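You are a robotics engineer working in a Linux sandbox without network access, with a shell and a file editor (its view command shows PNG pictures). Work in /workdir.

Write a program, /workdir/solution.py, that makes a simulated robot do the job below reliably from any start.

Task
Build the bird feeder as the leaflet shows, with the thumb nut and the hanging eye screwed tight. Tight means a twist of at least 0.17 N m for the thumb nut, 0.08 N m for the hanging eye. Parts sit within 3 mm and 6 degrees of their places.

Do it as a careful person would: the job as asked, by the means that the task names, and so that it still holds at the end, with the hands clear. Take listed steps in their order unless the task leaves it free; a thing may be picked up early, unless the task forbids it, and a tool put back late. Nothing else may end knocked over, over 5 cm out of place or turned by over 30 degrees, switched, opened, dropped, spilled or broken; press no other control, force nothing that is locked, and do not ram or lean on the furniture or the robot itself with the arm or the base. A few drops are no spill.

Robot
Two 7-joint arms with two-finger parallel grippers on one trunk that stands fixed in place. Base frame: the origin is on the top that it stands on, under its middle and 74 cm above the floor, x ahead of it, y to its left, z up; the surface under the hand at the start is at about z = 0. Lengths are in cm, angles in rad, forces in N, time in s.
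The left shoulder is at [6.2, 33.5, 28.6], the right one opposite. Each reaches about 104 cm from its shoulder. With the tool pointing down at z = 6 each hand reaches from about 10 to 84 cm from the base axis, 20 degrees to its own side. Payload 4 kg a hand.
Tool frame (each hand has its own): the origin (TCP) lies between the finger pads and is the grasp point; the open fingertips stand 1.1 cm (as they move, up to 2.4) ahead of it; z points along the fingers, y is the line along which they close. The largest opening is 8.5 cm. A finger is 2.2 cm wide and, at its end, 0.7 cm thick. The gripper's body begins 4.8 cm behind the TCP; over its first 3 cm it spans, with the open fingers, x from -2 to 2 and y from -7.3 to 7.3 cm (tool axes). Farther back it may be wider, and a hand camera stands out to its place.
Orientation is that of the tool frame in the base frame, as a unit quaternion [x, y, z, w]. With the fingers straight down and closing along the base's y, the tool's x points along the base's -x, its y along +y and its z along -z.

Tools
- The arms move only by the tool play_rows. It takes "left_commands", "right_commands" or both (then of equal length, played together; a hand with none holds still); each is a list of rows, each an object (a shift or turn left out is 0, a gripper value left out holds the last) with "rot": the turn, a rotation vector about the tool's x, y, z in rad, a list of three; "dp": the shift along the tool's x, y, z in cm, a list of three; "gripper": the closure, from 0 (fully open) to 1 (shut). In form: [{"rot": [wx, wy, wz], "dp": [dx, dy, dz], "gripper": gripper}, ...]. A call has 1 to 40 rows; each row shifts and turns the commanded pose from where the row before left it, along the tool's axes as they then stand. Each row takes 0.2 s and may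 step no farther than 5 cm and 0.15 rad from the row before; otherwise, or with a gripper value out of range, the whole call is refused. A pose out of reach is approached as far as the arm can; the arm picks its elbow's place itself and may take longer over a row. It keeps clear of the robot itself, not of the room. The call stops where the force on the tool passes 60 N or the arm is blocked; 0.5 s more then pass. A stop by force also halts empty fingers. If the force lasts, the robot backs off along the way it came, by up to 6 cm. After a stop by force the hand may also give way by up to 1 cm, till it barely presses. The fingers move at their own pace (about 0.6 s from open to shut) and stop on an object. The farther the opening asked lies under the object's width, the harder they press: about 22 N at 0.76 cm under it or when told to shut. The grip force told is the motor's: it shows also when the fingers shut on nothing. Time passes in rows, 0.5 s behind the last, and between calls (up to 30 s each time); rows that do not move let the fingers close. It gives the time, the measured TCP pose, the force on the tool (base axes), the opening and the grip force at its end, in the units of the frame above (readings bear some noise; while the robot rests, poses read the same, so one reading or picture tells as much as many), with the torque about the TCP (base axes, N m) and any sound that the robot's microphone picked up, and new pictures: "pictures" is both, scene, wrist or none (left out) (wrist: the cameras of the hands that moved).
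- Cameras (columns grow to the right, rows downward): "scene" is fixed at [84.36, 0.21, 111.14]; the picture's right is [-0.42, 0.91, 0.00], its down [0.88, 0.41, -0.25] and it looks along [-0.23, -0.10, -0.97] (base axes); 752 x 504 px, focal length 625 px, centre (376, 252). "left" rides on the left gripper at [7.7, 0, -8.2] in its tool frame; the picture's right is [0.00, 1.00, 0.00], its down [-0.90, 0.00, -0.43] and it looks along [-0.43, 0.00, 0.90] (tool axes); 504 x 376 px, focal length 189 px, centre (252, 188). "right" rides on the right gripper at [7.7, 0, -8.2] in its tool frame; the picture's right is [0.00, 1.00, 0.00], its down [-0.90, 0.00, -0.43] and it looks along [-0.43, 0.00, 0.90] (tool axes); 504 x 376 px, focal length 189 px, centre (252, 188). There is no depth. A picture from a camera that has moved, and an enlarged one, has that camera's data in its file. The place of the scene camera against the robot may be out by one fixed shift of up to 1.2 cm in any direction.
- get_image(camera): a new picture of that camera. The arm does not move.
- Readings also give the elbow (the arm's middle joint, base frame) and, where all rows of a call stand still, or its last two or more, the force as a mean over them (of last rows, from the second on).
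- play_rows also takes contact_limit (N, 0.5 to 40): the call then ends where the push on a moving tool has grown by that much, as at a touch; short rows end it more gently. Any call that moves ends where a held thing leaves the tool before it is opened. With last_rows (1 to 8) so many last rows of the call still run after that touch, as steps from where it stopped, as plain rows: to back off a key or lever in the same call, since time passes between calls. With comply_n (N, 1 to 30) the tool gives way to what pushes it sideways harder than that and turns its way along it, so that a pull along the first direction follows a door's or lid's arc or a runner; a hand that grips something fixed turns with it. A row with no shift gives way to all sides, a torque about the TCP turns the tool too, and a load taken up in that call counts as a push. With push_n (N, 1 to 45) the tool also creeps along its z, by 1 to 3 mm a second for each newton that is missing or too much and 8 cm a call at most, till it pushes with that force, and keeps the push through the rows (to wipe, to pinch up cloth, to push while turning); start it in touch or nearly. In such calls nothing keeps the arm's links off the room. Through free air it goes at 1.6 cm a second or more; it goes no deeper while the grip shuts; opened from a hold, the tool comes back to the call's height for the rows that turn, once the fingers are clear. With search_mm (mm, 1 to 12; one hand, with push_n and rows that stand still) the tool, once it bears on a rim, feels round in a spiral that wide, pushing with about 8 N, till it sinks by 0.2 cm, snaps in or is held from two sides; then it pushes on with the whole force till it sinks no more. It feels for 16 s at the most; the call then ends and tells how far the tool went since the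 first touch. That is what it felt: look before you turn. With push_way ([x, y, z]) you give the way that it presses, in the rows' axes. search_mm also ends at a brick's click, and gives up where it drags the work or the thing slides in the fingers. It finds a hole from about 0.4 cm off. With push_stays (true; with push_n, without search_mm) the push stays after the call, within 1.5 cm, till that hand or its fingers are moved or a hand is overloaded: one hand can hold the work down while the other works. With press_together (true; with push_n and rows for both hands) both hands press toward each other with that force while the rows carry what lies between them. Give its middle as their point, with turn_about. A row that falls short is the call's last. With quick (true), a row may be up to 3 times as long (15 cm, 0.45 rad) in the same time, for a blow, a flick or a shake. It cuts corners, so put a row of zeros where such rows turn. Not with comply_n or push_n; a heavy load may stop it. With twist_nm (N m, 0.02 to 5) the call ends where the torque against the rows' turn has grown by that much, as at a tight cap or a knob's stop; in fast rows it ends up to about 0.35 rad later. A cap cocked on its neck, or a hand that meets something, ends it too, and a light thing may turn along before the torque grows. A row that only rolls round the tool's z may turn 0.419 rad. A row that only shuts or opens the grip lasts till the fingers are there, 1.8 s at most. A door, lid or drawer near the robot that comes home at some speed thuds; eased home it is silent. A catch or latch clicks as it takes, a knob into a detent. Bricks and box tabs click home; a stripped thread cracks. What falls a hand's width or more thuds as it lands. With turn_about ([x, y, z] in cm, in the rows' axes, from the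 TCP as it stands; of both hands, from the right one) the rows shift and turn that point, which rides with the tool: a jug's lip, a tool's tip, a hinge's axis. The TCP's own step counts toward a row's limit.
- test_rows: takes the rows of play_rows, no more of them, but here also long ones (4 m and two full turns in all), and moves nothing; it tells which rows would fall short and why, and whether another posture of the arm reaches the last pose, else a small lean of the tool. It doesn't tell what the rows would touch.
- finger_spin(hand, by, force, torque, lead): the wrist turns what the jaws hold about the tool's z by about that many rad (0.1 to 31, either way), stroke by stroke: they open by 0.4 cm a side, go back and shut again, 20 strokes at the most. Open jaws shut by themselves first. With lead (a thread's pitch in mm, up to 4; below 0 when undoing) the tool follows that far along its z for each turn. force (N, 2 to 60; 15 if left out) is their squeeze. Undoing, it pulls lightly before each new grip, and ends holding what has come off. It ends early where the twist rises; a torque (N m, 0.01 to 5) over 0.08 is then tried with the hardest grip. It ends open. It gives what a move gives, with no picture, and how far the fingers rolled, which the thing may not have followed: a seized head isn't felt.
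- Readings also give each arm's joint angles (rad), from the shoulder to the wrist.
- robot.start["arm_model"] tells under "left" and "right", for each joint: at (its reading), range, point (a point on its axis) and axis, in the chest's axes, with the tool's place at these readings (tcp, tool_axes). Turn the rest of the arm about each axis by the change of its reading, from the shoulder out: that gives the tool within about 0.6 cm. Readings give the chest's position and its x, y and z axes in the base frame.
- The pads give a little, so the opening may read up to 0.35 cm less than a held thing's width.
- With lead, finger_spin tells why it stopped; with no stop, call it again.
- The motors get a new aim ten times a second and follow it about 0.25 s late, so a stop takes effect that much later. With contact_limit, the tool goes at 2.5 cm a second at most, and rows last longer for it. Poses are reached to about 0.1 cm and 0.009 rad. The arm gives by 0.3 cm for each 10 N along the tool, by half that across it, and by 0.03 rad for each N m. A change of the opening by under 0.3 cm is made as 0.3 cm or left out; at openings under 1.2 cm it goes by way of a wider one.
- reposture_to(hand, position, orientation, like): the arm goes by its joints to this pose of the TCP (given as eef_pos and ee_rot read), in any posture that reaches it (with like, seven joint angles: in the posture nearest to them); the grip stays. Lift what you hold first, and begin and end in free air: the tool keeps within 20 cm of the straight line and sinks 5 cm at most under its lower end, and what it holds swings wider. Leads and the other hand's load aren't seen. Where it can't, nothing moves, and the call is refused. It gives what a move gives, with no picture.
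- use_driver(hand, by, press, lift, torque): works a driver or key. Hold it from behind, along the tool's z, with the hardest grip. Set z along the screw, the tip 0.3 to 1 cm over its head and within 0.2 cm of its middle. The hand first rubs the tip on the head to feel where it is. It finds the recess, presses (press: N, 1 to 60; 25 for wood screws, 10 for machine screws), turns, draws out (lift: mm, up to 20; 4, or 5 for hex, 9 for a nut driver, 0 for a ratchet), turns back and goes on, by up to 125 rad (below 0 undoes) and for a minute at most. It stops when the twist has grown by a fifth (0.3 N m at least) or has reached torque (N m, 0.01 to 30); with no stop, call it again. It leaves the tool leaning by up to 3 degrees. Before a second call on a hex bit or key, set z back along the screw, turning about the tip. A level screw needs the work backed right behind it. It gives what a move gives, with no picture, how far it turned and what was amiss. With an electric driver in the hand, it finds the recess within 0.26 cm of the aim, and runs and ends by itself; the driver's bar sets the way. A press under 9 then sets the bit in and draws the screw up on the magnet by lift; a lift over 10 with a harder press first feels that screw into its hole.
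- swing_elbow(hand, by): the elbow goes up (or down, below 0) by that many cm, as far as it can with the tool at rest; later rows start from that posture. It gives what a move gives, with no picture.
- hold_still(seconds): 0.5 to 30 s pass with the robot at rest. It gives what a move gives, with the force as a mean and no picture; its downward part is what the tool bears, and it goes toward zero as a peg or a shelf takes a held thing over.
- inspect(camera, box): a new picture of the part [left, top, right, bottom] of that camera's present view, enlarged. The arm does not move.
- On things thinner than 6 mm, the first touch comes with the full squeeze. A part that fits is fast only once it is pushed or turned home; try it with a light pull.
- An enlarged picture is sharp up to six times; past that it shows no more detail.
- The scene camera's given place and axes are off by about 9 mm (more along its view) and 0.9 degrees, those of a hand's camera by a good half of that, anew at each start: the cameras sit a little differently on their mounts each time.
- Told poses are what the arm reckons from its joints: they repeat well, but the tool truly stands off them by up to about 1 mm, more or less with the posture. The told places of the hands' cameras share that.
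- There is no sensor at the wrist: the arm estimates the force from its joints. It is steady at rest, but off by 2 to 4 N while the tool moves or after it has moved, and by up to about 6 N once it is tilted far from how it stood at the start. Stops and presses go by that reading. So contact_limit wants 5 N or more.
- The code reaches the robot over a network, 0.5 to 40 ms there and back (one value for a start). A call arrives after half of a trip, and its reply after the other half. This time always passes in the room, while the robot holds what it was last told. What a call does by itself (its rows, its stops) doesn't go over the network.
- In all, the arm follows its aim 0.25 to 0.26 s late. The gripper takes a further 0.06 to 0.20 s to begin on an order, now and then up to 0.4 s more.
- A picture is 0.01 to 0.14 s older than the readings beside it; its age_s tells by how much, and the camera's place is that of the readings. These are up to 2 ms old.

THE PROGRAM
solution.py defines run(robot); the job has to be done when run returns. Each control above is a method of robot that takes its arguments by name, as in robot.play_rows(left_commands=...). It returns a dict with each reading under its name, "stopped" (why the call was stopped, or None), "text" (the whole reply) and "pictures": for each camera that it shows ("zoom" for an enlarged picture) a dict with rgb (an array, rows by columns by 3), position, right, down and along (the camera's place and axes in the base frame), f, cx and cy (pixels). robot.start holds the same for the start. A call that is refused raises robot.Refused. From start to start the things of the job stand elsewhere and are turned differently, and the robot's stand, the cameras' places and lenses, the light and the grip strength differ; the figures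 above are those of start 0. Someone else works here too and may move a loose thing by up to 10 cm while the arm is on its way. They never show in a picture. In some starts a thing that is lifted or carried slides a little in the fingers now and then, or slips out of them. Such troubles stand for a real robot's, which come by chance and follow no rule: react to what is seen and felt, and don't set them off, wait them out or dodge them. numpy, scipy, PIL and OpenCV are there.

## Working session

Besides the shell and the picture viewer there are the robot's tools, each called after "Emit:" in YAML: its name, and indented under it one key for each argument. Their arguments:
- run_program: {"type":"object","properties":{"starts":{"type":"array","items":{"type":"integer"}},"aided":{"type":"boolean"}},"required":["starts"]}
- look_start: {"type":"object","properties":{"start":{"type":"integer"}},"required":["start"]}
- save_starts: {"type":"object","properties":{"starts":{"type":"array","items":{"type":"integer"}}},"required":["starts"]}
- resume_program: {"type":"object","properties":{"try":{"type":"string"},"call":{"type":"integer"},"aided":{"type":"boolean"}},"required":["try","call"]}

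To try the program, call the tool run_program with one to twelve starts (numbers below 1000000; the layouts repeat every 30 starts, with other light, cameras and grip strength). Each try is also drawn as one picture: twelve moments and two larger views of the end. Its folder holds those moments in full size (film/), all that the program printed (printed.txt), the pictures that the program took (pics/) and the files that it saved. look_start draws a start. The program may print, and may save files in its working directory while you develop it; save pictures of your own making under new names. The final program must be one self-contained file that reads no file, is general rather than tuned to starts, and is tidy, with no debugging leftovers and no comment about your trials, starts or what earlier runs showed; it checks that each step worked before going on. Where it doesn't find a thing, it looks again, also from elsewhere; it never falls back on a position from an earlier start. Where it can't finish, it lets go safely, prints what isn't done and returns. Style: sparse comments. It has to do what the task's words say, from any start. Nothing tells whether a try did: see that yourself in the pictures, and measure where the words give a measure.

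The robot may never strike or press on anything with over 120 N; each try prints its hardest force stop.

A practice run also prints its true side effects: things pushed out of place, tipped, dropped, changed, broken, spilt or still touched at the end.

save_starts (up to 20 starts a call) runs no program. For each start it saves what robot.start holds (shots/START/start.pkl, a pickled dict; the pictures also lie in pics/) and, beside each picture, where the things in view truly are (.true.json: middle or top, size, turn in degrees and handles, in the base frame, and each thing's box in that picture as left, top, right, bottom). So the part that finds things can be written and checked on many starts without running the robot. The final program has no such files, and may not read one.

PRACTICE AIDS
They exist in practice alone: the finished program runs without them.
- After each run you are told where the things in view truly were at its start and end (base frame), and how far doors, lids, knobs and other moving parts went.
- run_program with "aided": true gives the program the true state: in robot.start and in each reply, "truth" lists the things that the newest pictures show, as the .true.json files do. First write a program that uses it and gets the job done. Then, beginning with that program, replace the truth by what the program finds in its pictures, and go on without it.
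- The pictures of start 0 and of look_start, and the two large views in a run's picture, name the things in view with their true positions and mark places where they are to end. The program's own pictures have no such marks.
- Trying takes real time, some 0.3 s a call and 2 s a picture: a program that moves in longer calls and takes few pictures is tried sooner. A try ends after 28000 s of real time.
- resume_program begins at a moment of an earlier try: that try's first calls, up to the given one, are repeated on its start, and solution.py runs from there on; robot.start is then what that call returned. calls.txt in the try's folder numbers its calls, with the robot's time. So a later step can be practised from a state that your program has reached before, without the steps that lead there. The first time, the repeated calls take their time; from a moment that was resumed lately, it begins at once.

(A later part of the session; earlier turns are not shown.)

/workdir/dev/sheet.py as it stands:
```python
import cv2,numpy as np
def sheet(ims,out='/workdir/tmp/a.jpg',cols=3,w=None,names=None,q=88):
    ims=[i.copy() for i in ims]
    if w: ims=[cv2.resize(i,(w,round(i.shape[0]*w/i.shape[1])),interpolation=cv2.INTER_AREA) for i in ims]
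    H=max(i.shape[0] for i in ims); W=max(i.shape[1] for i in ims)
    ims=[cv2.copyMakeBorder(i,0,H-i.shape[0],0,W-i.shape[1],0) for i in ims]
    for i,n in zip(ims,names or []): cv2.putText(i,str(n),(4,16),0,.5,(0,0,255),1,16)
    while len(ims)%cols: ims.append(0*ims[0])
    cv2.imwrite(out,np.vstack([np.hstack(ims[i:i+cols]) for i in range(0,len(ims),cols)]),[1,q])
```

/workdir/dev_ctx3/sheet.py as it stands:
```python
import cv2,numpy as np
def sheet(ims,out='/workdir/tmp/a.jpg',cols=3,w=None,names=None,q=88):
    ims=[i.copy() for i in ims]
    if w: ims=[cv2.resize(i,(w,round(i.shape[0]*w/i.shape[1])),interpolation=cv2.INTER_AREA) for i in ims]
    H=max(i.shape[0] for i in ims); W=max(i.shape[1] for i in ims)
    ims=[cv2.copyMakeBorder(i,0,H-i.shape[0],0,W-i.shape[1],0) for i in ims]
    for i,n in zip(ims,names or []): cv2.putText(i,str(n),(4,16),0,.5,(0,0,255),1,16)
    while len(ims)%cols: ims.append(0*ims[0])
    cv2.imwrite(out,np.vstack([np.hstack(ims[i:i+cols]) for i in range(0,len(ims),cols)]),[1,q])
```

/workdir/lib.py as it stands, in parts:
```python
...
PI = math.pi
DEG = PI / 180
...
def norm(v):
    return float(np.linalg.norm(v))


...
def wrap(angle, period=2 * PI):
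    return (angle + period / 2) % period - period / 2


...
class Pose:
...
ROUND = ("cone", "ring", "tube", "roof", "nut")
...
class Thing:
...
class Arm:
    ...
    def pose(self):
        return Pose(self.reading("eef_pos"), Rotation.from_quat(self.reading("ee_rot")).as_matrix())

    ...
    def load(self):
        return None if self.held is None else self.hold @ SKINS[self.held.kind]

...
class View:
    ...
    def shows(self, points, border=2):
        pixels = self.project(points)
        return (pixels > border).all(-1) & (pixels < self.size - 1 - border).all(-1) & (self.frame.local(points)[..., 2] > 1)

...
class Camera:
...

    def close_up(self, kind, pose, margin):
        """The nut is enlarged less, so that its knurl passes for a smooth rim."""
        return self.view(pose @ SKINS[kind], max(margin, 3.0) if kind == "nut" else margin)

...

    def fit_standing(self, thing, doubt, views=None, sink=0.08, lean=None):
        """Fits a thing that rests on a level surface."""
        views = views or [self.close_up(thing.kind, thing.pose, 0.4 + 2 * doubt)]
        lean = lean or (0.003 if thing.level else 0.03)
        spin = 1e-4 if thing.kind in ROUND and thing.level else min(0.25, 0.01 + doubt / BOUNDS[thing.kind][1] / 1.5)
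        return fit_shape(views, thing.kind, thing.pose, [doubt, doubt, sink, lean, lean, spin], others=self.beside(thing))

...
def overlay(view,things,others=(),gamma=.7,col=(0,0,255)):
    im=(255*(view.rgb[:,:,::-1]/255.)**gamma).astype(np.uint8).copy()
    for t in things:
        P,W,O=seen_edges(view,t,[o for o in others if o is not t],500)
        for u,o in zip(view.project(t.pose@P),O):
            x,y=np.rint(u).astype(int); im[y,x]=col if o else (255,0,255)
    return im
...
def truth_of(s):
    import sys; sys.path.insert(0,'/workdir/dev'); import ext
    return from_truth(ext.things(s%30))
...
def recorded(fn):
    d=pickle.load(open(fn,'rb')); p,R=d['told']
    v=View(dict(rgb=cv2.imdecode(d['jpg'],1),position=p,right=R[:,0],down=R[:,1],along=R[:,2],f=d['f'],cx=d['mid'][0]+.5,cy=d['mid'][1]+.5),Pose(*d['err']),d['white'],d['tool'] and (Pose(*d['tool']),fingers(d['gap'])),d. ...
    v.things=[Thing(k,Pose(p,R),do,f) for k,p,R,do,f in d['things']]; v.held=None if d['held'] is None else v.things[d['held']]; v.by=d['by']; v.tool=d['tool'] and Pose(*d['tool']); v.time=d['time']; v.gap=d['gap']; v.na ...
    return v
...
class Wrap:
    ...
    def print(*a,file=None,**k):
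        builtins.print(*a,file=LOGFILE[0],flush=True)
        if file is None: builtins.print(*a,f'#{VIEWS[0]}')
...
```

Emit:
run_program:
  starts: [9,13,15,22,23,29]

```text
start 9: the program ran to its end; ended at 86 s after 68 calls; force stops 0; side effects: none; picture: runs/025_start9/film.png
truly, at the start (base frame, cm): feeder base middle [32.1, 7.2, 11.3], turned 137.0 degrees; perch middle [50.0, -17.6, 2.3], turned 21.0 degrees; perch middle [62.4, 8.5, 2.3], turned -50.0 degrees; perch middle [45.8, 11.7, 2.3], turned -58.0 degrees; perch middle [41.8, -6.2, 2.3], turned -84.0 degrees; seed cone middle [16.5, 32.7, 1.4], turned 65.0 degrees; port ring middle [34.3, 28.3, 1.6], turned -101.0 degrees; seed tube middle [26.7, 39.5, 2.8], turned -38.0 degrees; port ring middle [26.0, 23.8, 1.6], turned -137.0 degrees; seed tube middle [16.7, 13.0, 2.8], turned -151.0 degrees; feeder roof middle [62.2, -26.0, 2.3], turned 28.0 degrees; hanging eye middle [61.7, -7.1, 0.8], turned -46.0 degrees; perch holder middle [50.2, -6.4, 1.1], turned 135.0 degrees; leaflet middle [26.8, -26.3, 13.3], turned 133.0 degrees
truly, at the end (base frame, cm): feeder base middle [32.1, 7.2, 11.3], turned 137.0 degrees; perch middle [50.0, -17.6, 2.3], turned 21.0 degrees; perch middle [62.4, 8.5, 2.3], turned -50.0 degrees; perch middle [45.8, 11.7, 2.3], turned -58.0 degrees; perch middle [41.8, -6.2, 2.3], turned -84.0 degrees; seed cone middle [16.5, 32.7, 1.4], turned 65.0 degrees; port ring middle [34.3, 28.3, 1.6], turned -101.0 degrees; seed tube middle [26.7, 39.5, 2.8], turned -38.0 degrees; port ring middle [26.0, 23.8, 1.6], turned -137.0 degrees; seed tube middle [16.7, 13.0, 2.8], turned -151.0 degrees; feeder roof middle [62.2, -26.0, 2.3], turned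 28.0 degrees; thumb nut middle [8.5, 23.7, 0.8], turned -94.0 degrees; hanging eye middle [61.7, -7.1, 0.8], turned -46.0 degrees

start 13: the program ran to its end; ended at 130 s after 73 calls; force stops 0; side effects: none; picture: runs/025_start13/film.png
truly, at the start (base frame, cm): feeder base middle [46.9, -4.9, 11.3], turned -92.0 degrees; perch middle [50.6, -31.7, 2.3], turned 19.0 degrees; perch middle [75.9, -9.5, 2.3], turned -66.0 degrees; perch middle [68.7, -14.1, 3.5], turned -152.0 degrees; perch middle [37.3, -23.8, 2.3], turned -75.0 degrees; seed cone middle [23.1, 6.3, 1.4], turned 96.0 degrees; port ring middle [38.4, 15.3, 1.6], turned -49.0 degrees; seed tube middle [11.0, -5.0, 2.8], turned -22.0 degrees; port ring middle [31.4, 23.8, 1.6], turned 118.0 degrees; seed tube middle [30.8, -17.8, 2.8], turned 93.0 degrees; feeder roof middle [79.5, -32.6, 2.3], turned -59.0 degrees; thumb nut middle [31.2, 6.9, 0.8], turned -36.0 degrees; hanging eye middle [43.1, -31.9, 0.8], turned -47.0 degrees; leaflet middle [38.4, -50.6, 13.3], turned 145.0 degrees; perch holder middle [62.6, -18.8, 1.1], turned 115.0 degrees
truly, at the end (base frame, cm): feeder base middle [46.9, -4.9, 11.3], turned -92.0 degrees; perch middle [50.6, -31.7, 2.3], turned 19.0 degrees; perch middle [75.9, -9.5, 2.3], turned -66.0 degrees; perch middle [68.7, -14.1, 3.5], turned -152.0 degrees; perch middle [37.3, -23.8, 2.3], turned -75.0 degrees; seed cone middle [23.1, 6.3, 1.4], turned 96.0 degrees; port ring middle [38.4, 15.3, 1.6], turned -49.0 degrees; seed tube middle [11.0, -5.0, 2.8], turned -22.0 degrees; port ring middle [31.4, 23.8, 1.6], turned 118.0 degrees; seed tube middle [30.8, -17.8, 2.8], turned 93.0 degrees; feeder roof middle [79.5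, -32.6, 2.3], turned -59.0 degrees; thumb nut middle [31.2, 6.9, 0.8], turned -36.0 degrees; hanging eye middle [43.1, -31.9, 0.8], turned -47.0 degrees; perch holder middle [62.6, -18.8, 1.1], turned 115.0 degrees

start 15: the program ran to its end; ended at 113 s after 70 calls; force stops 0; side effects: none; picture: runs/025_start15/film.png
truly, at the start (base frame, cm): feeder base middle [48.6, 1.5, 11.3], turned 9.0 degrees; perch middle [38.0, -13.3, 2.3], turned 72.0 degrees; perch middle [44.1, -27.4, 2.3], turned -161.0 degrees; perch middle [73.0, -8.3, 2.3], turned 110.0 degrees; perch middle [64.9, -2.5, 2.3], turned 64.0 degrees; seed cone middle [28.2, 21.9, 1.4], turned -79.0 degrees; port ring middle [14.0, 20.7, 1.6], turned -145.0 degrees; seed tube middle [39.1, 16.5, 2.8], turned -25.0 degrees; port ring middle [22.4, 15.1, 1.6], turned -15.0 degrees; seed tube middle [29.0, 4.9, 2.8], turned 130.0 degrees; feeder roof middle [72.6, -34.6, 2.3], turned -83.0 degrees; thumb nut middle [25.5, -2.2, 0.8], turned 60.0 degrees; hanging eye middle [62.6, -20.0, 0.8], turned -106.0 degrees; perch holder middle [53.7, -17.0, 1.1], turned 135.0 degrees; leaflet middle [36.0, -46.8, 13.3], turned 129.0 degrees
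truly, at the end (base frame, cm): feeder base middle [48.6, 1.5, 11.3], turned 9.0 degrees; perch middle [38.0, -13.3, 2.3], turned 72.0 degrees; perch middle [44.1, -27.4, 2.3], turned -161.0 degrees; perch middle [73.0, -8.3, 2.3], turned 110.0 degrees; perch middle [64.9, -2.5, 2.3], turned 64.0 degrees; seed cone middle [28.2, 21.9, 1.4], turned -79.0 degrees; port ring middle [14.0, 20.7, 1.6], turned -145.0 degrees; seed tube middle [39.1, 16.5, 2.8], turned -25.0 degrees; port ring middle [22.4, 15.1, 1.6], turned -15.0 degrees; seed tube middle [29.0, 4.9, 2.8], turned 130.0 degrees; feeder roof middle [72.6, -34.6, 2.3], turned -83.0 degrees; thumb nut middle [25.5, -2.2, 0.8], turned 60.0 degrees; hanging eye middle [62.6, -20.0, 0.8], turned -106.0 degrees; leaflet middle [36.0, -46.8, 13.3], turned 129.0 degrees

start 22: the program ran to its end; ended at 34 s after 16 calls; force stops 0; side effects: none; picture: runs/025_start22/film.png
truly, at the start (base frame, cm): feeder base middle [55.1, -8.7, 11.3], turned -83.0 degrees; perch middle [66.9, -34.4, 2.3], turned -92.0 degrees; perch middle [38.2, -1.1, 3.5], turned 21.0 degrees; perch middle [41.4, -28.1, 2.3], turned 32.0 degrees; perch middle [20.7, -32.2, 2.3], turned -41.0 degrees; seed cone middle [64.7, -26.3, 1.4], turned 159.0 degrees; port ring middle [54.2, -29.4, 1.6], turned -143.0 degrees; seed tube middle [75.2, -34.5, 2.8], turned 95.0 degrees; port ring middle [73.6, -18.5, 1.6], turned 35.0 degrees; seed tube middle [73.8, -8.4, 2.8], turned -132.0 degrees; feeder roof middle [20.1, -8.5, 2.3], turned -83.0 degrees; thumb nut middle [64.8, 7.2, 0.8], turned -79.0 degrees; hanging eye middle [55.5, -21.7, 0.8], turned -77.0 degrees; perch holder middle [39.1, -8.3, 1.1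], turned -8.0 degrees; leaflet middle [24.0, 16.7, 13.3], turned -1.0 degrees
truly, at the end (base frame, cm): feeder base middle [55.1, -8.7, 11.3], turned -83.0 degrees; perch middle [66.9, -34.4, 2.3], turned -92.0 degrees; perch middle [38.2, -1.1, 3.5], turned 21.0 degrees; perch middle [41.4, -28.1, 2.3], turned 32.0 degrees; perch middle [20.7, -32.2, 2.3], turned -41.0 degrees; seed cone middle [64.7, -26.3, 1.4], turned 159.0 degrees; port ring middle [54.2, -29.4, 1.6], turned -143.0 degrees; seed tube middle [75.2, -34.5, 2.8], turned 95.0 degrees; port ring middle [73.6, -18.5, 1.6], turned 35.0 degrees; seed tube middle [73.8, -8.4, 2.8], turned -132.0 degrees; feeder roof middle [20.1, -8.5, 2.3], turned -83.0 degrees; thumb nut middle [64.8, 7.2, 0.8], turned -79.0 degrees; hanging eye middle [55.5, -21.7, 0.8], turned -77.0 degrees
Setback: the left hand cannot look down on the base. #2
Setback: the left hand cannot look down on the base. #3
Setback: the left hand cannot look down on the base. #4
Stopped: the left hand cannot look down on the base. Not done: perch, perch, perch, perch, cone, ring, tube, ring, tube, roof, nut, eye #4

start 23: the program ran to its end; ended at 122 s after 67 calls; force stops 0; side effects: none; picture: runs/025_start23/film.png
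truly, at the start (base frame, cm): feeder base middle [44.7, -9.7, 11.3], turned -5.0 degrees; perch middle [62.5, -4.9, 2.3], turned 6.0 degrees; perch middle [52.3, -33.2, 2.3], turned -145.0 degrees; perch middle [67.5, -17.0, 1.2], turned 50.0 degrees; perch middle [24.4, -13.1, 2.3], turned -160.0 degrees; seed cone middle [59.5, 1.6, 1.4], turned 108.0 degrees; port ring middle [26.4, 11.8, 1.6], turned -53.0 degrees; seed tube middle [30.8, 3.4, 2.8], turned -162.0 degrees; port ring middle [7.6, 11.3, 1.6], turned -125.0 degrees; seed tube middle [50.2, 11.6, 2.8], turned -113.0 degrees; feeder roof middle [76.6, -22.7, 2.3], turned 75.0 degrees; thumb nut middle [37.6, 25.3, 0.8], turned -89.0 degrees; hanging eye middle [70.4, -6.7, 0.8], turned 172.0 degrees; perch holder middle [59.5, -20.9, 1.1], turned 142.0 degrees; leaflet middle [39.2, -43.6, 13.3], turned 128.0 degrees
truly, at the end (base frame, cm): feeder base middle [44.7, -9.7, 11.3], turned -5.0 degrees; perch middle [62.5, -4.9, 2.3], turned 6.0 degrees; perch middle [52.3, -33.2, 2.3], turned -145.0 degrees; perch middle [67.5, -17.0, 1.2], turned 50.0 degrees; perch middle [24.4, -13.1, 2.3], turned -160.0 degrees; seed cone middle [59.5, 1.6, 1.4], turned 108.0 degrees; port ring middle [26.4, 11.8, 1.6], turned -53.0 degrees; seed tube middle [30.8, 3.4, 2.8], turned -162.0 degrees; port ring middle [7.6, 11.3, 1.6], turned -125.0 degrees; seed tube middle [50.2, 11.6, 2.8], turned -113.0 degrees; feeder roof middle [76.6, -22.7, 2.3], turned 75.0 degrees; thumb nut middle [37.6, 25.3, 0.8], turned -89.0 degrees; hanging eye middle [70.4, -6.7, 0.8], turned 172.0 degrees; leaflet middle [39.2, -43.6, 13.3], turned 128.0 degrees

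start 29: the program ran to its end; ended at 223 s after 142 calls; force stops 0; side effects: none; picture: runs/025_start29/film.png
truly, at the start (base frame, cm): feeder base middle [23.1, 24.3, 11.3], turned -162.0 degrees; perch middle [47.9, 39.1, 2.3], turned -11.0 degrees; perch middle [27.7, 59.3, 2.3], turned 100.0 degrees; perch middle [19.6, 46.5, 2.3], turned -24.0 degrees; perch middle [22.8, 57.8, 2.3], turned -44.0 degrees; seed cone middle [16.4, 39.1, 1.4], turned -102.0 degrees; port ring middle [6.4, 17.3, 1.6], turned 23.0 degrees; seed tube middle [-2.5, 24.0, 2.8], turned -177.0 degrees; port ring middle [-11.4, 13.0, 1.6], turned -121.0 degrees; seed tube middle [10.9, 6.6, 2.8], turned -66.0 degrees; feeder roof middle [58.8, 50.7, 2.3], turned 165.0 degrees; thumb nut middle [10.4, 46.1, 0.8], turned 177.0 degrees; hanging eye middle [38.6, 66.1, 0.8], turned -91.0 degrees; perch holder middle [34.6, 43.1, 1.1], turned -135.0 degrees; leaflet middle [58.5, 17.0, 13.3], turned -132.0 degrees
truly, at the end (base frame, cm): feeder base middle [23.1, 24.3, 11.3], turned -162.0 degrees; perch middle [47.9, 39.1, 2.3], turned -11.0 degrees; perch middle [27.7, 59.3, 2.3], turned 100.0 degrees; perch middle [19.6, 46.5, 2.3], turned -24.0 degrees; perch middle [22.8, 57.8, 2.3], turned -44.0 degrees; seed cone middle [16.4, 39.1, 1.4], turned -102.0 degrees; port ring middle [6.4, 17.3, 1.6], turned 23.0 degrees; seed tube middle [-2.5, 24.0, 2.8], turned -177.0 degrees; port ring middle [-11.4, 13.0, 1.6], turned -121.0 degrees; seed tube middle [10.9, 6.6, 2.8], turned -66.0 degrees; feeder roof middle [58.8, 50.7, 2.3], turned 165.0 degrees; thumb nut middle [10.4, 46.1, 0.8], turned 177.0 degrees; hanging eye middle [38.6, 66.1, 0.8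], turned -91.0 degrees
not found: holder, ring, perch #87
```

```bash
cd /workdir; cat > tmp/ev.py <<'E'
import sys,glob; sys.path[:0]=['/workdir','/workdir/dev']
from lib import *
for d in sorted(glob.glob(f'/workdir/runs/{sys.argv[1]}_*')):
    n=int(d.split('start')[1]); T=truth_of(n)
    f=sorted(glob.glob(d+'/state_*.pkl'))
    if not f: continue
    st=pickle.load(open(f[-1] if f[-1].endswith('end.pkl') else f[1],'rb')); s=f'{n} '
    for k,p,R,do,fit in st['things'][1:]:
        t=Thing(k,Pose(p,R)); o=min([o for o in T if o.kind==k],key=lambda o:norm(o.centre-t.centre),default=None)
        if o is None: s+='?'+k+' '; continue
        T.remove(o); dy=0 if k in ROUND else wrap(o.pose.yaw-t.pose.yaw,2*PI if not o.level else PI/2 if k=='base' else PI)/DEG
        s+=f'{k[:2]}{norm(o.centre-t.centre):.1f}'+(f'/{dy:.0f}' if abs(dy)>2 else '')+(f'/T{t.pose.tilt/DEG:.0f}' if abs(o.pose.tilt-t.pose.tilt)>.1 else '')+' '
    print(s,'MISS' if T else '',[o.kind for o in T])
E
python3 tmp/ev.py 025; grep -h -e cal -e ' scene [0-9]' -e leaflet runs/025*/log.txt | cut -c1-150; grep -e confirm runs/025_start15/log.txt | cut -c1-100; cut -c1-170 runs/025_start29/log.txt | head -70
```

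```text
13 ba0.1 le0.5 ho0.0 ro0.0 ri0.2 ri0.2 pe0.0 pe0.0 pe0.0 co0.1 nu0.1 tu0.1 tu0.0 ey0.0 pe14.8/3   []
15 ba0.1 le0.1 ho0.1 ro0.1 ri0.1 ri0.0 pe0.2 pe0.1 pe0.1 pe32.1/-43/T86 co0.1 nu0.0 tu0.0 tu0.1 ey0.2   []
23 ba0.0 le0.6 ho0.1 ro0.1 ri0.2 ri0.1 pe0.1 pe0.0 pe0.1 co0.1 nu0.1 tu0.1 tu0.2 ey0.0 pe3.5/-180   []
29 ba0.2 le0.3 ro0.2 pe0.3 co0.3 nu0.3 pe0.2 ri0.1 tu0.1 ey40.4/163 tu30.8/T84  MISS ['perch', 'perch', 'ring', 'holder']
9 ba0.0 le0.5 ho0.1 ro0.1 ri0.0 ri0.1 pe0.0 pe0.1 pe0.1 pe0.1 co0.0 nu0.1 tu0.1 tu0.1 ey0.1   []
   leaflet 0.73 #2
   cal left 0.34 [ 0.23 -0.22  0.26] [46.934 -4.89  -0.   ] yaw -2.07 tilt [0. 0.] 39.2 #11
   cal right 0.52 [-0.33 -0.54  0.72] [46.951 -4.904 -0.   ] yaw -1.95 tilt [0. 0.] 80.8 #20
   scene 0.89 [-2.67 -0.03  0.64] #24
   -- call 52 t 97.8 #24
   leaflet 0.77 #25
   leaflet 0.71 #2
   cal left 0.44 [-0.16 -0.01  0.03] [48.534  1.488  0.   ] yaw 8.94 tilt [0. 0.] 35.2 #13
   cal right 0.51 [-0.16 -0.5  -0.13] [48.544  1.535  0.   ] yaw 9.01 tilt [0. 0.] 78.9 #24
   scene 0.9 [-0.06 -1.88 -1.85] #28
   -- call 56 t 100.8 #28
   leaflet 0.68 #29
   leaflet 0.73 #2
   leaflet 0.87 #2
   cal left 0.54 [-0.15 -0.51  0.93] [44.696 -9.645 -0.   ] yaw -5.56 tilt [0. 0.] 37.3 #11
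   cal right 0.69 [0.62 0.14 1.42] [44.718 -9.732 -0.   ] yaw -5.25 tilt [0. 0.] 84.9 #20
   scene 0.89 [-0.31  1.67 -1.65] #24
   -- call 52 t 106.9 #24
   leaflet 0.87 #25
   leaflet 0.85 #2
   cal right 0.57 [-0.61  0.14 -1.08] [23.061 24.353  0.   ] yaw 17.87 tilt [0. 0.] 46.2 #13
   cal left 0.63 [ 0.66  0.31 -1.  ] [23.263 24.383  0.   ] yaw 17.51 tilt [0. 0.] 79.4 #24
   scene 0.94 [-1.2  -0.02  1.91] #28
   -- call 55 t 84.5 #28
   leaflet 0.88 #29
   leaflet 0.76 #2
   cal right 0.39 [-0.4  -0.26 -0.14] [32.084  7.259 -0.   ] yaw -42.70 tilt [0. 0.] 36.1 #13
   cal left 0.32 [-0.02 -0.35  0.16] [32.086  7.19  -0.   ] yaw -42.67 tilt [0. 0.] 68.3 #24
   scene 0.9 [-0.21 -0.92  0.41] #28
   -- call 54 t 74.0 #28
   leaflet 0.81 #29
   confirm scene base 0.91 0.58 612 [50.5 -1.3  0. ] 0 True #2
   confirm scene holder 0.94 0.85 618 [ 53.8 -17.   -0. ] 0 True #30
   confirm scene roof 0.92 0.84 593 [ 72.7 -34.6   0. ] 0 True #31
   confirm scene ring 0.75 0.86 391 [14.  20.6  0. ] 0 True #32
   confirm scene ring 0.72 0.77 414 [22.4 15.1  0. ] 0 True #33
   confirm scene perch 0.9 0.84 280 [73.1 -8.3  0. ] 0 True #34
   confirm scene perch 0.91 0.92 226 [ 38.1 -13.3   0. ] 0 True #35
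   confirm scene perch 0.9 0.93 248 [65.  -2.6  0. ] 0 True #36
   confirm scene perch 0.58 0.92 251 [65.  -2.6  0. ] 0 False #37
   confirm scene perch 0.54 0.91 251 [65.  -2.6  0. ] 0 False #37
   confirm scene perch 0.5 0.73 125 [65.5 -2.8  0.3] 86 True #37
   confirm scene perch 0.5 0.8 130 [66.2 -3.2  0.9] 83 False #37
   confirm scene perch 0.48 0.91 253 [65.  -2.6  0. ] 0 False #37
   confirm scene perch 0.47 0.91 253 [65.  -2.6  0. ] 0 False #37
   confirm scene cone 0.88 0.88 204 [28.1 21.9  0. ] 0 True #38
   confirm scene nut 0.87 0.94 121 [25.5 -2.2  0. ] 0 True #39
   confirm scene tube 0.86 0.78 366 [29.   4.9 -0. ] 0 True #40
   confirm scene tube 0.86 0.78 382 [39.2 16.5 -0. ] 0 True #41
   confirm scene eye 0.6 0.47 251 [ 64.3 -20.5   0. ] 0 True #42
   confirm scene eye 0.57 0.41 247 [ 64.4 -20.5   0. ] 0 True #42
   confirm scene eye 0.55 0.41 253 [ 64.3 -20.5   0. ] 0 True #42
   confirm scene eye 0.54 0.88 287 [ 64.6 -20.6   1.4] 108 True #42
   spots base [(0.95, 22.0, 22.0)] #1
   confirm scene base 0.94 0.7 577 [21.7 22.2  0. ] 0 True #2
   leaflet 0.85 #2
   reposture 28.5 #2
   cal right 0.57 [-0.61  0.14 -1.08] [23.061 24.353  0.   ] yaw 17.87 tilt [0. 0.] 46.2 #13
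   cal left 0.63 [ 0.66  0.31 -1.  ] [23.263 24.383  0.   ] yaw 17.51 tilt [0. 0.] 79.4 #24
   scene 0.94 [-1.2  -0.02  1.91] #28
   -- call 55 t 84.5 #28
   leaflet 0.88 #29
   spots holder [(0.93, 35.0, 43.0)] #29
   confirm scene holder 0.94 0.91 623 [34.9 43.2 -0. ] 0 True #30
   spots roof [(0.93, 59.0, 51.0)] #30
   confirm scene roof 0.95 0.9 613 [59.1 50.6  0. ] 0 True #31
   spots ring [] #31
   spots perch [(0.88, 48.0, 39.0), (0.84, 20.0, 47.0), (0.85, 23.0, 58.0), (0.89, 28.0, 59.0)] #31
   confirm scene perch 0.9 0.89 254 [28.  59.4  0. ] 0 True #32
   confirm scene perch 0.91 0.93 252 [48.1 39.1  0. ] 0 True #33
   confirm scene perch 0.91 0.75 253 [48.1 40.4  1.2] 0 False #33
   confirm scene perch 0.91 0.66 260 [48.1 41.4  2.2] 0 False #33
   confirm scene perch 0.88 0.93 267 [23.2 57.9 -0. ] 0 True #34
   confirm scene perch 0.89 0.93 252 [19.9 46.6  0. ] 0 True #35
   spots cone [(0.92, 17.0, 39.0), (0.88, 11.0, 46.0)] #35
   confirm scene cone 0.95 0.97 247 [16.6 39.3  0. ] 0 True #36
   spots nut [(0.88, 11.0, 46.0)] #36
   confirm scene nut 0.91 0.85 139 [10.7 46.3  0. ] 0 True #37
   spots tube [(0.39, 86.0, 67.0)] #37
   spots eye [(0.37, 12.0, -32.0), (0.41, 5.0, 16.0), (0.52, -4.0, 25.0), (0.33, 11.0, 33.0), (0.39, 4.0, 49.0), (0.35, 21.0, 66.0), (0.63, 40.0, 67.0), (0.54, 89.0, 68.0
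   confirm scene eye 0.67 0.82 316 [40.9 66.1  1.4] 108 True #38
   confirm scene eye 0.66 0.57 321 [40.9 66.7  1.5] 105 True #38
   spots ring [(0.3, 19.0, 28.0), (0.31, 24.0, 27.0)] #38
   spots tube [] #38
   gone left perch 0.0 [-0.01 -0.01 -0.  ] #40
   spots ring [(0.78, 7.0, 17.0)] #40
   confirm left ring 0.87 0.73 420 [ 6.7 17.3  0. ] 0 True #41
   spots ring [] #41
   spots perch [] #41
   spots tube [(0.33, 11.0, 7.0), (0.83, -2.0, 24.0), (0.37, 46.0, 91.0), (0.42, 14.0, 60.0)] #41
   confirm left tube 0.84 0.76 280 [-2.1 24.  -0. ] 0 True #42
   confirm left tube 0.77 0.48 278 [-4.8 25.4  2.5] 90 True #42
   spots tube [] #42
   spots ring [] #42
   spots perch [(0.38, 38.0, 37.0), (0.49, 35.0, 45.0)] #42
   confirm left perch 0.47 0.13 28 [34.9 44.1  0. ] 0 True #43
   confirm left perch 0.47 0.18 116 [36.  42.9  1.2] 0 True #43
   confirm left perch 0.47 0.25 118 [36.2 41.9  2.2] 0 True #43
   confirm left perch 0.37 0.02 71 [34.8 44.5  0. ] 0 True #43
   confirm left perch 0.37 0.03 82 [35.1 43.2  1.2] 0 True #43
   confirm left perch 0.37 0.02 101 [35.4 42.   2.2] 0 False #43
   confirm left perch 0.35 0.13 54 [34.6 45.3  0. ] 0 True #43
   confirm left perch 0.35 0.09 120 [35.7 44.2  1.2] 0 True #43
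   confirm left perch 0.35 0.03 126 [35.6 42.9  2.2] 0 False #43
   confirm left perch 0.34 0.12 40 [34.5 45.   0. ] 0 True #43
   confirm left perch 0.34 0.15 117 [35.6 43.8  1.2] 0 True #43
   confirm left perch 0.34 0.14 49 [35.  42.5  2.2] 0 False #43
   confirm left perch 0.35 0.32 24 [40.4 39.9  0.3] 86 True #44
   confirm left perch 0.35 0.4 176 [41.2 38.6  1.5] 86 True #44
   confirm left perch 0.35 0.44 193 [41.  37.4  2.5] 86 False #44
   confirm left perch 0.33 0.36 39 [41.4 39.3  0.3] 86 True #44
   confirm left perch 0.33 0.42 181 [40.9 38.2  1.5] 87 True #44
   confirm left perch 0.33 0.45 192 [41.  37.4  2.5] 86 False #44
   confirm left perch 0.32 0.37 189 [38.2 34.3  0. ] 0 True #44
   confirm left perch 0.32 0.34 191 [38.3 33.3  1.2] 0 False #44
   confirm left perch 0.32 0.34 197 [38.6 32.3  2.2] 0 False #44
   confirm left perch 0.3 0.35 188 [38.2 34.3  0. ] 0 True #44
   confirm left perch 0.3 0.36 195 [38.7 33.   1.2] 0 False #44
   confirm left perch 0.3 0.37 198 [38.6 32.3  2.2] 0 False #44
   spots tube [] #44
   spots ring [] #45
   spots perch [] #45
   spots tube [] #45
```

```bash
cd /workdir; grep -e 'perch' runs/025_start13/log.txt | cut -c1-110 | sed -n '5,26p'; echo; grep -e 'perch' runs/025_start23/log.txt | cut -c1-110 | sed -n '5,26p'; grep gone runs/025_start29/log.txt; cat > tmp/o.py <<'E'
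import sys,glob; sys.path[:0]=['/workdir','/workdir/dev']
from lib import *
from sheet import *
cols=int(sys.argv[1]); w=int(sys.argv[2]); ims=[]; names=[]
for k in sys.argv[3:]:
    if '_' in k: run=sorted(glob.glob('/workdir/runs/'+k.replace('_','_start')))[0]; continue
    v=recorded(f'{run}/v_{int(k.strip("+")):03d}.pkl'); T=[t for t in v.things if t.kind not in('trunk',) and v.shows(t.centre,-150)]
    ims.append(overlay(v,T if k.endswith('+') else [],T,.75)); names.append(k+' '+v.name[0]+' '+[b for b in v.by if b not in('close_up','fit_standing')][0]+f' {v.time:.0f}')
sheet(ims,cols=cols,w=w,names=names)
E
python3 tmp/o.py 3 500 025_13 41 025_23 41 025_29 29+ 39+ 40+ 45+
```

```text
   spots perch [] #32
   spots perch [(0.41, 67.0, -12.0), (0.41, 62.0, -14.0), (0.41, 59.0, -16.0), (0.43, 55.0, -18.0)] #37
   confirm scene perch 0.38 0.26 178 [ 55.3 -17.5   0. ] 0 True #38
   confirm scene perch 0.38 0.26 178 [ 55.5 -17.1   1.2] 0 False #38
   confirm scene perch 0.38 0.26 180 [ 55.5 -16.9   2.2] 0 False #38
   confirm scene perch 0.36 0.25 178 [ 55.3 -17.5   0. ] 0 True #38
   confirm scene perch 0.36 0.25 179 [ 55.3 -17.2   1.2] 0 False #38
   confirm scene perch 0.36 0.25 181 [ 55.4 -16.9   2.2] 0 False #38
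   confirm scene perch 0.36 0.14 174 [ 55.5 -18.5   0. ] 0 True #38
   confirm scene perch 0.36 0.19 170 [ 55.4 -17.9   1.2] 0 False #38
   confirm scene perch 0.36 0.17 169 [ 55.4 -17.6   2.2] 0 False #38
   confirm scene perch 0.35 0.17 176 [ 55.5 -18.6  -0. ] 0 True #38
   confirm scene perch 0.35 0.18 179 [ 55.6 -18.3   1.2] 0 False #38
   confirm scene perch 0.35 0.24 179 [ 56.3 -17.8   2.2] 0 False #38
   confirm scene perch 0.31 0.15 162 [ 55.3 -18.3   0. ] 0 True #38
   confirm scene perch 0.31 0.13 162 [ 55.4 -18.    1.2] 0 False #38
   confirm scene perch 0.31 0.15 162 [ 55.4 -17.7   2.2] 0 False #38
   confirm scene perch 0.4 0.3 179 [ 62.5 -14.1   0. ] 0 True #39
   confirm scene perch 0.4 0.26 181 [ 62.5 -13.8   1.2] 0 False #39
   confirm scene perch 0.4 0.25 181 [ 62.5 -13.6   2.2] 0 False #39
   confirm scene perch 0.36 0.28 179 [ 62.9 -14.    0. ] 0 True #39
   confirm scene perch 0.36 0.29 181 [ 62.9 -13.7   1.2] 0 False #39

   confirm scene perch 0.84 0.86 132 [ 52.7 -32.9   1.2] 0 False #32
   confirm scene perch 0.84 0.72 133 [ 53.  -32.7   2.2] 0 False #32
   confirm scene perch 0.47 0.31 189 [ 69.1 -17.5   0. ] 0 True #33
   confirm scene perch 0.47 0.33 191 [ 69.3 -17.4   1.2] 0 False #33
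   confirm scene perch 0.47 0.35 192 [ 69.5 -17.2   2.2] 0 False #33
   confirm scene perch 0.46 0.44 188 [ 67.7 -16.5   0. ] 0 True #33
   confirm scene perch 0.46 0.42 190 [ 67.9 -16.4   1.2] 0 False #33
   confirm scene perch 0.46 0.44 190 [ 68.1 -16.2   2.2] 0 False #33
   confirm scene perch 0.44 0.22 188 [ 67.6 -16.7   0. ] 0 True #33
   confirm scene perch 0.44 0.22 190 [ 67.8 -16.5   1.2] 0 False #33
   confirm scene perch 0.44 0.25 190 [ 68.  -16.4   2.2] 0 False #33
   confirm scene perch 0.42 0.32 175 [ 67.5 -17.    0. ] 0 True #33
   confirm scene perch 0.42 0.33 177 [ 67.7 -16.9   1.2] 0 False #33
   confirm scene perch 0.42 0.36 177 [ 67.9 -16.8   2.2] 0 False #33
   confirm scene perch 0.42 0.36 189 [ 68.9 -17.6   0. ] 0 True #33
   confirm scene perch 0.42 0.29 192 [ 69.1 -17.5   1.2] 0 False #33
   confirm scene perch 0.42 0.28 192 [ 69.3 -17.3   2.2] 0 False #33
   spots perch [] #33
   spots perch [(0.31, 43.0, -2.0), (0.48, 66.0, -16.0), (0.39, 58.0, -19.0), (0.43, 56.0, -20.0), (0.37, 54.0
   confirm scene perch 0.56 0.94 140 [ 68.9 -18.5  -0.9] 69 True #39
   confirm scene perch 0.56 0.93 233 [ 69.  -18.4   0.2] 66 True #39
   confirm scene perch 0.56 0.92 233 [ 69.2 -18.2   1.1] 65 False #39
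   gone left perch 0.0 [-0.01 -0.01 -0.  ] #40
   gone left ring 0.46 [-0.62  0.5  -0.06] #55
   gone left tube 0.11 [ 0.03  0.05 -0.01] #56
   gone left perch 0.02 [0.29 0.01 0.01] #60
   gone right tube 0.14 [-0.01  0.01  0.  ] #74
   gone right holder 0.07 [-0.05 -0.29 -0.04] #78
   gone right perch 0.01 [0. 0. 0.] #79
   gone right eye 0.1 [ 0.15 -0.01  0.  ] #80Traceback (most recent call last):
  File "/workdir/tmp/o.py", line 7, in <module>
    v=recorded(f'{run}/v_{int(k.strip("+")):03d}.pkl'); T=[t for t in v.things if t.kind not in('trunk',) and v.shows(t.centre,-150)]
  File "/workdir/lib.py", line 2183, in recorded
    d=pickle.load(open(fn,'rb')); p,R=d['told']
                  ~~~~^^^^^^^^^
FileNotFoundError: [Errno 2] No such file or directory: '/workdir/runs/025_start23/v_041.pkl'
```

View /workdir/tmp/a.jpg

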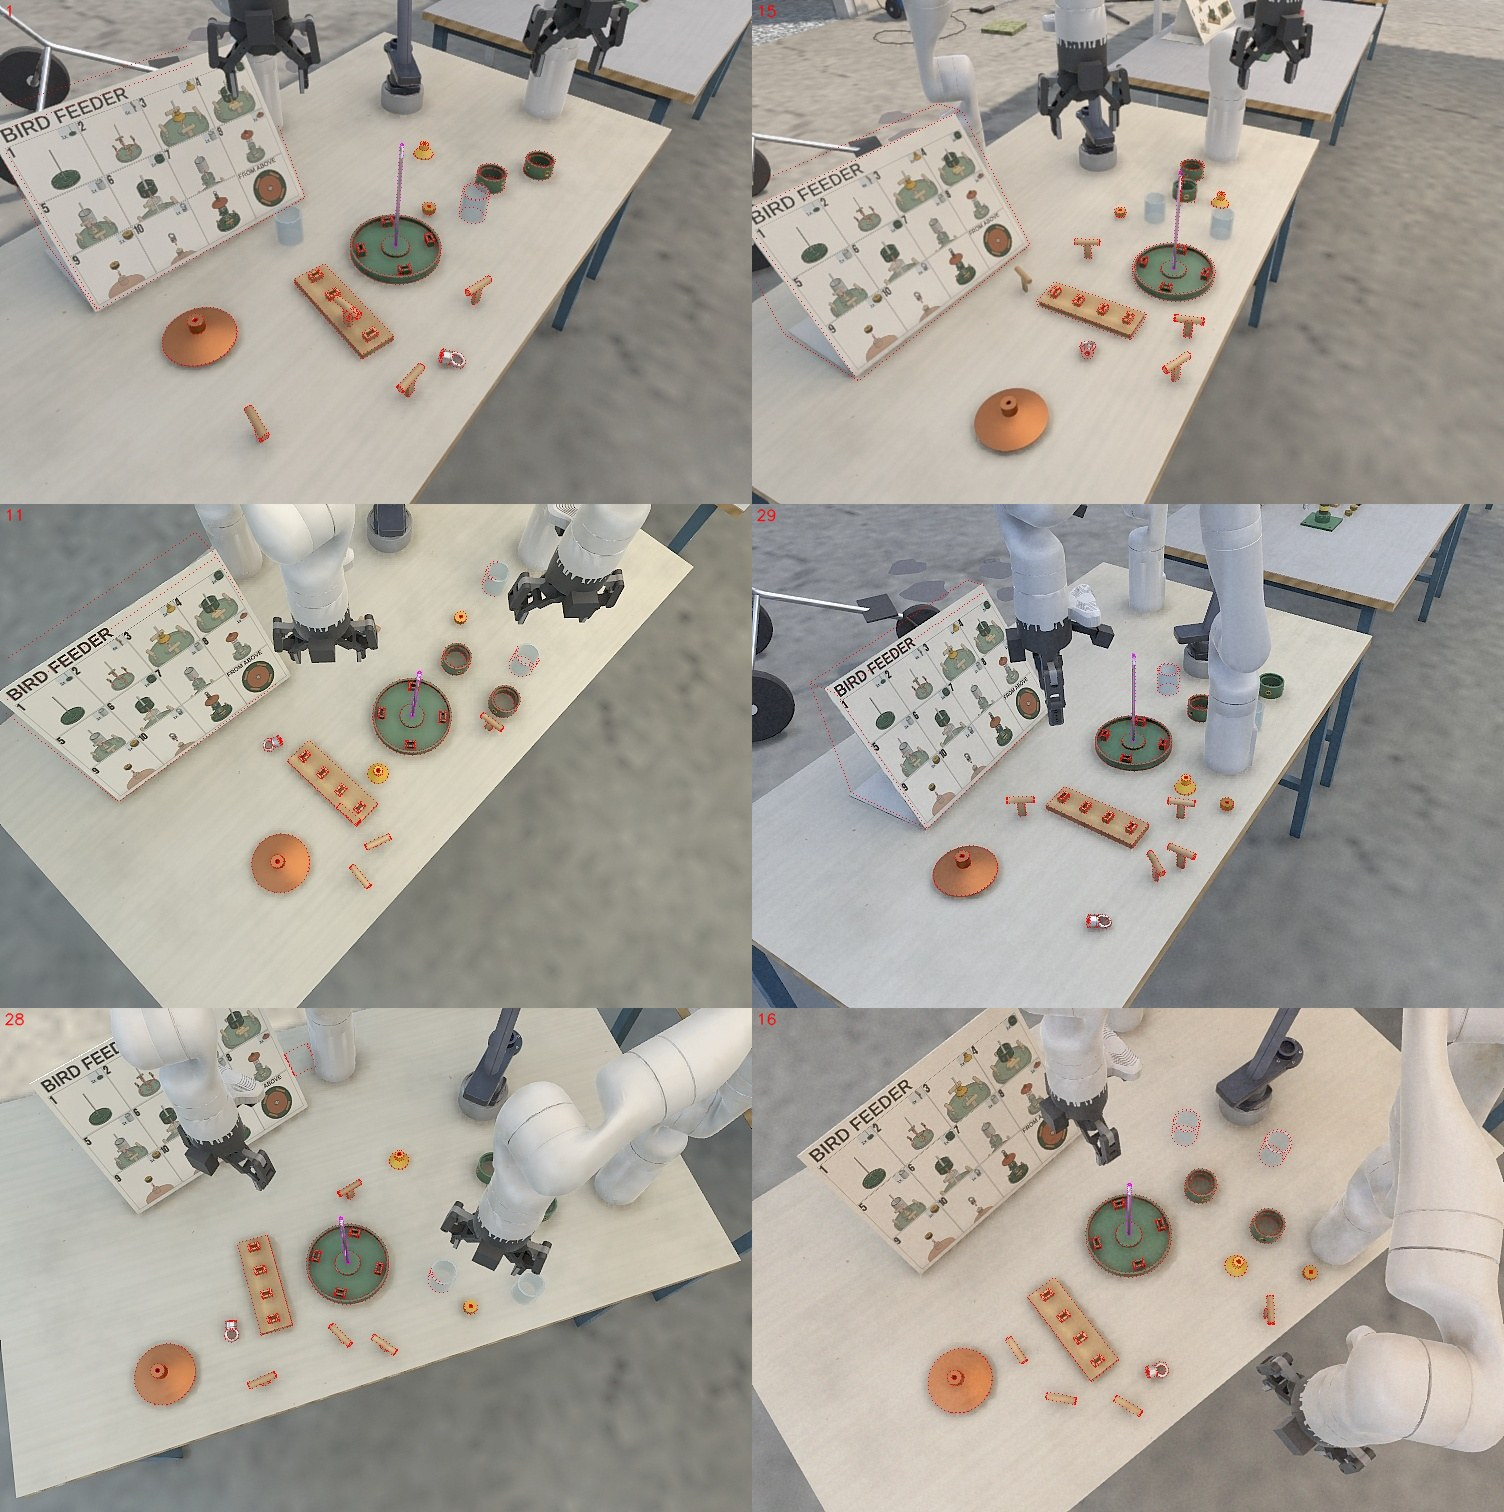

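```bash
cd /workdir; grep -e 'confirm scene perch' runs/025_start13/log.txt | awk '$5>0.45' | cut -c1-100 | tail -n 8; python3 tmp/o.py 3 500 025_13 40 025_23 39 025_29 39+ 40+ 56+ 78+
```

```text
   confirm scene perch 0.84 0.89 180 [ 37.3 -23.8   0. ] 0 True #30
   confirm scene perch 0.85 0.92 132 [75.9 -9.5  0. ] 0 True #31
   confirm scene perch 0.87 0.86 186 [ 50.6 -31.7   0. ] 0 True #32
```

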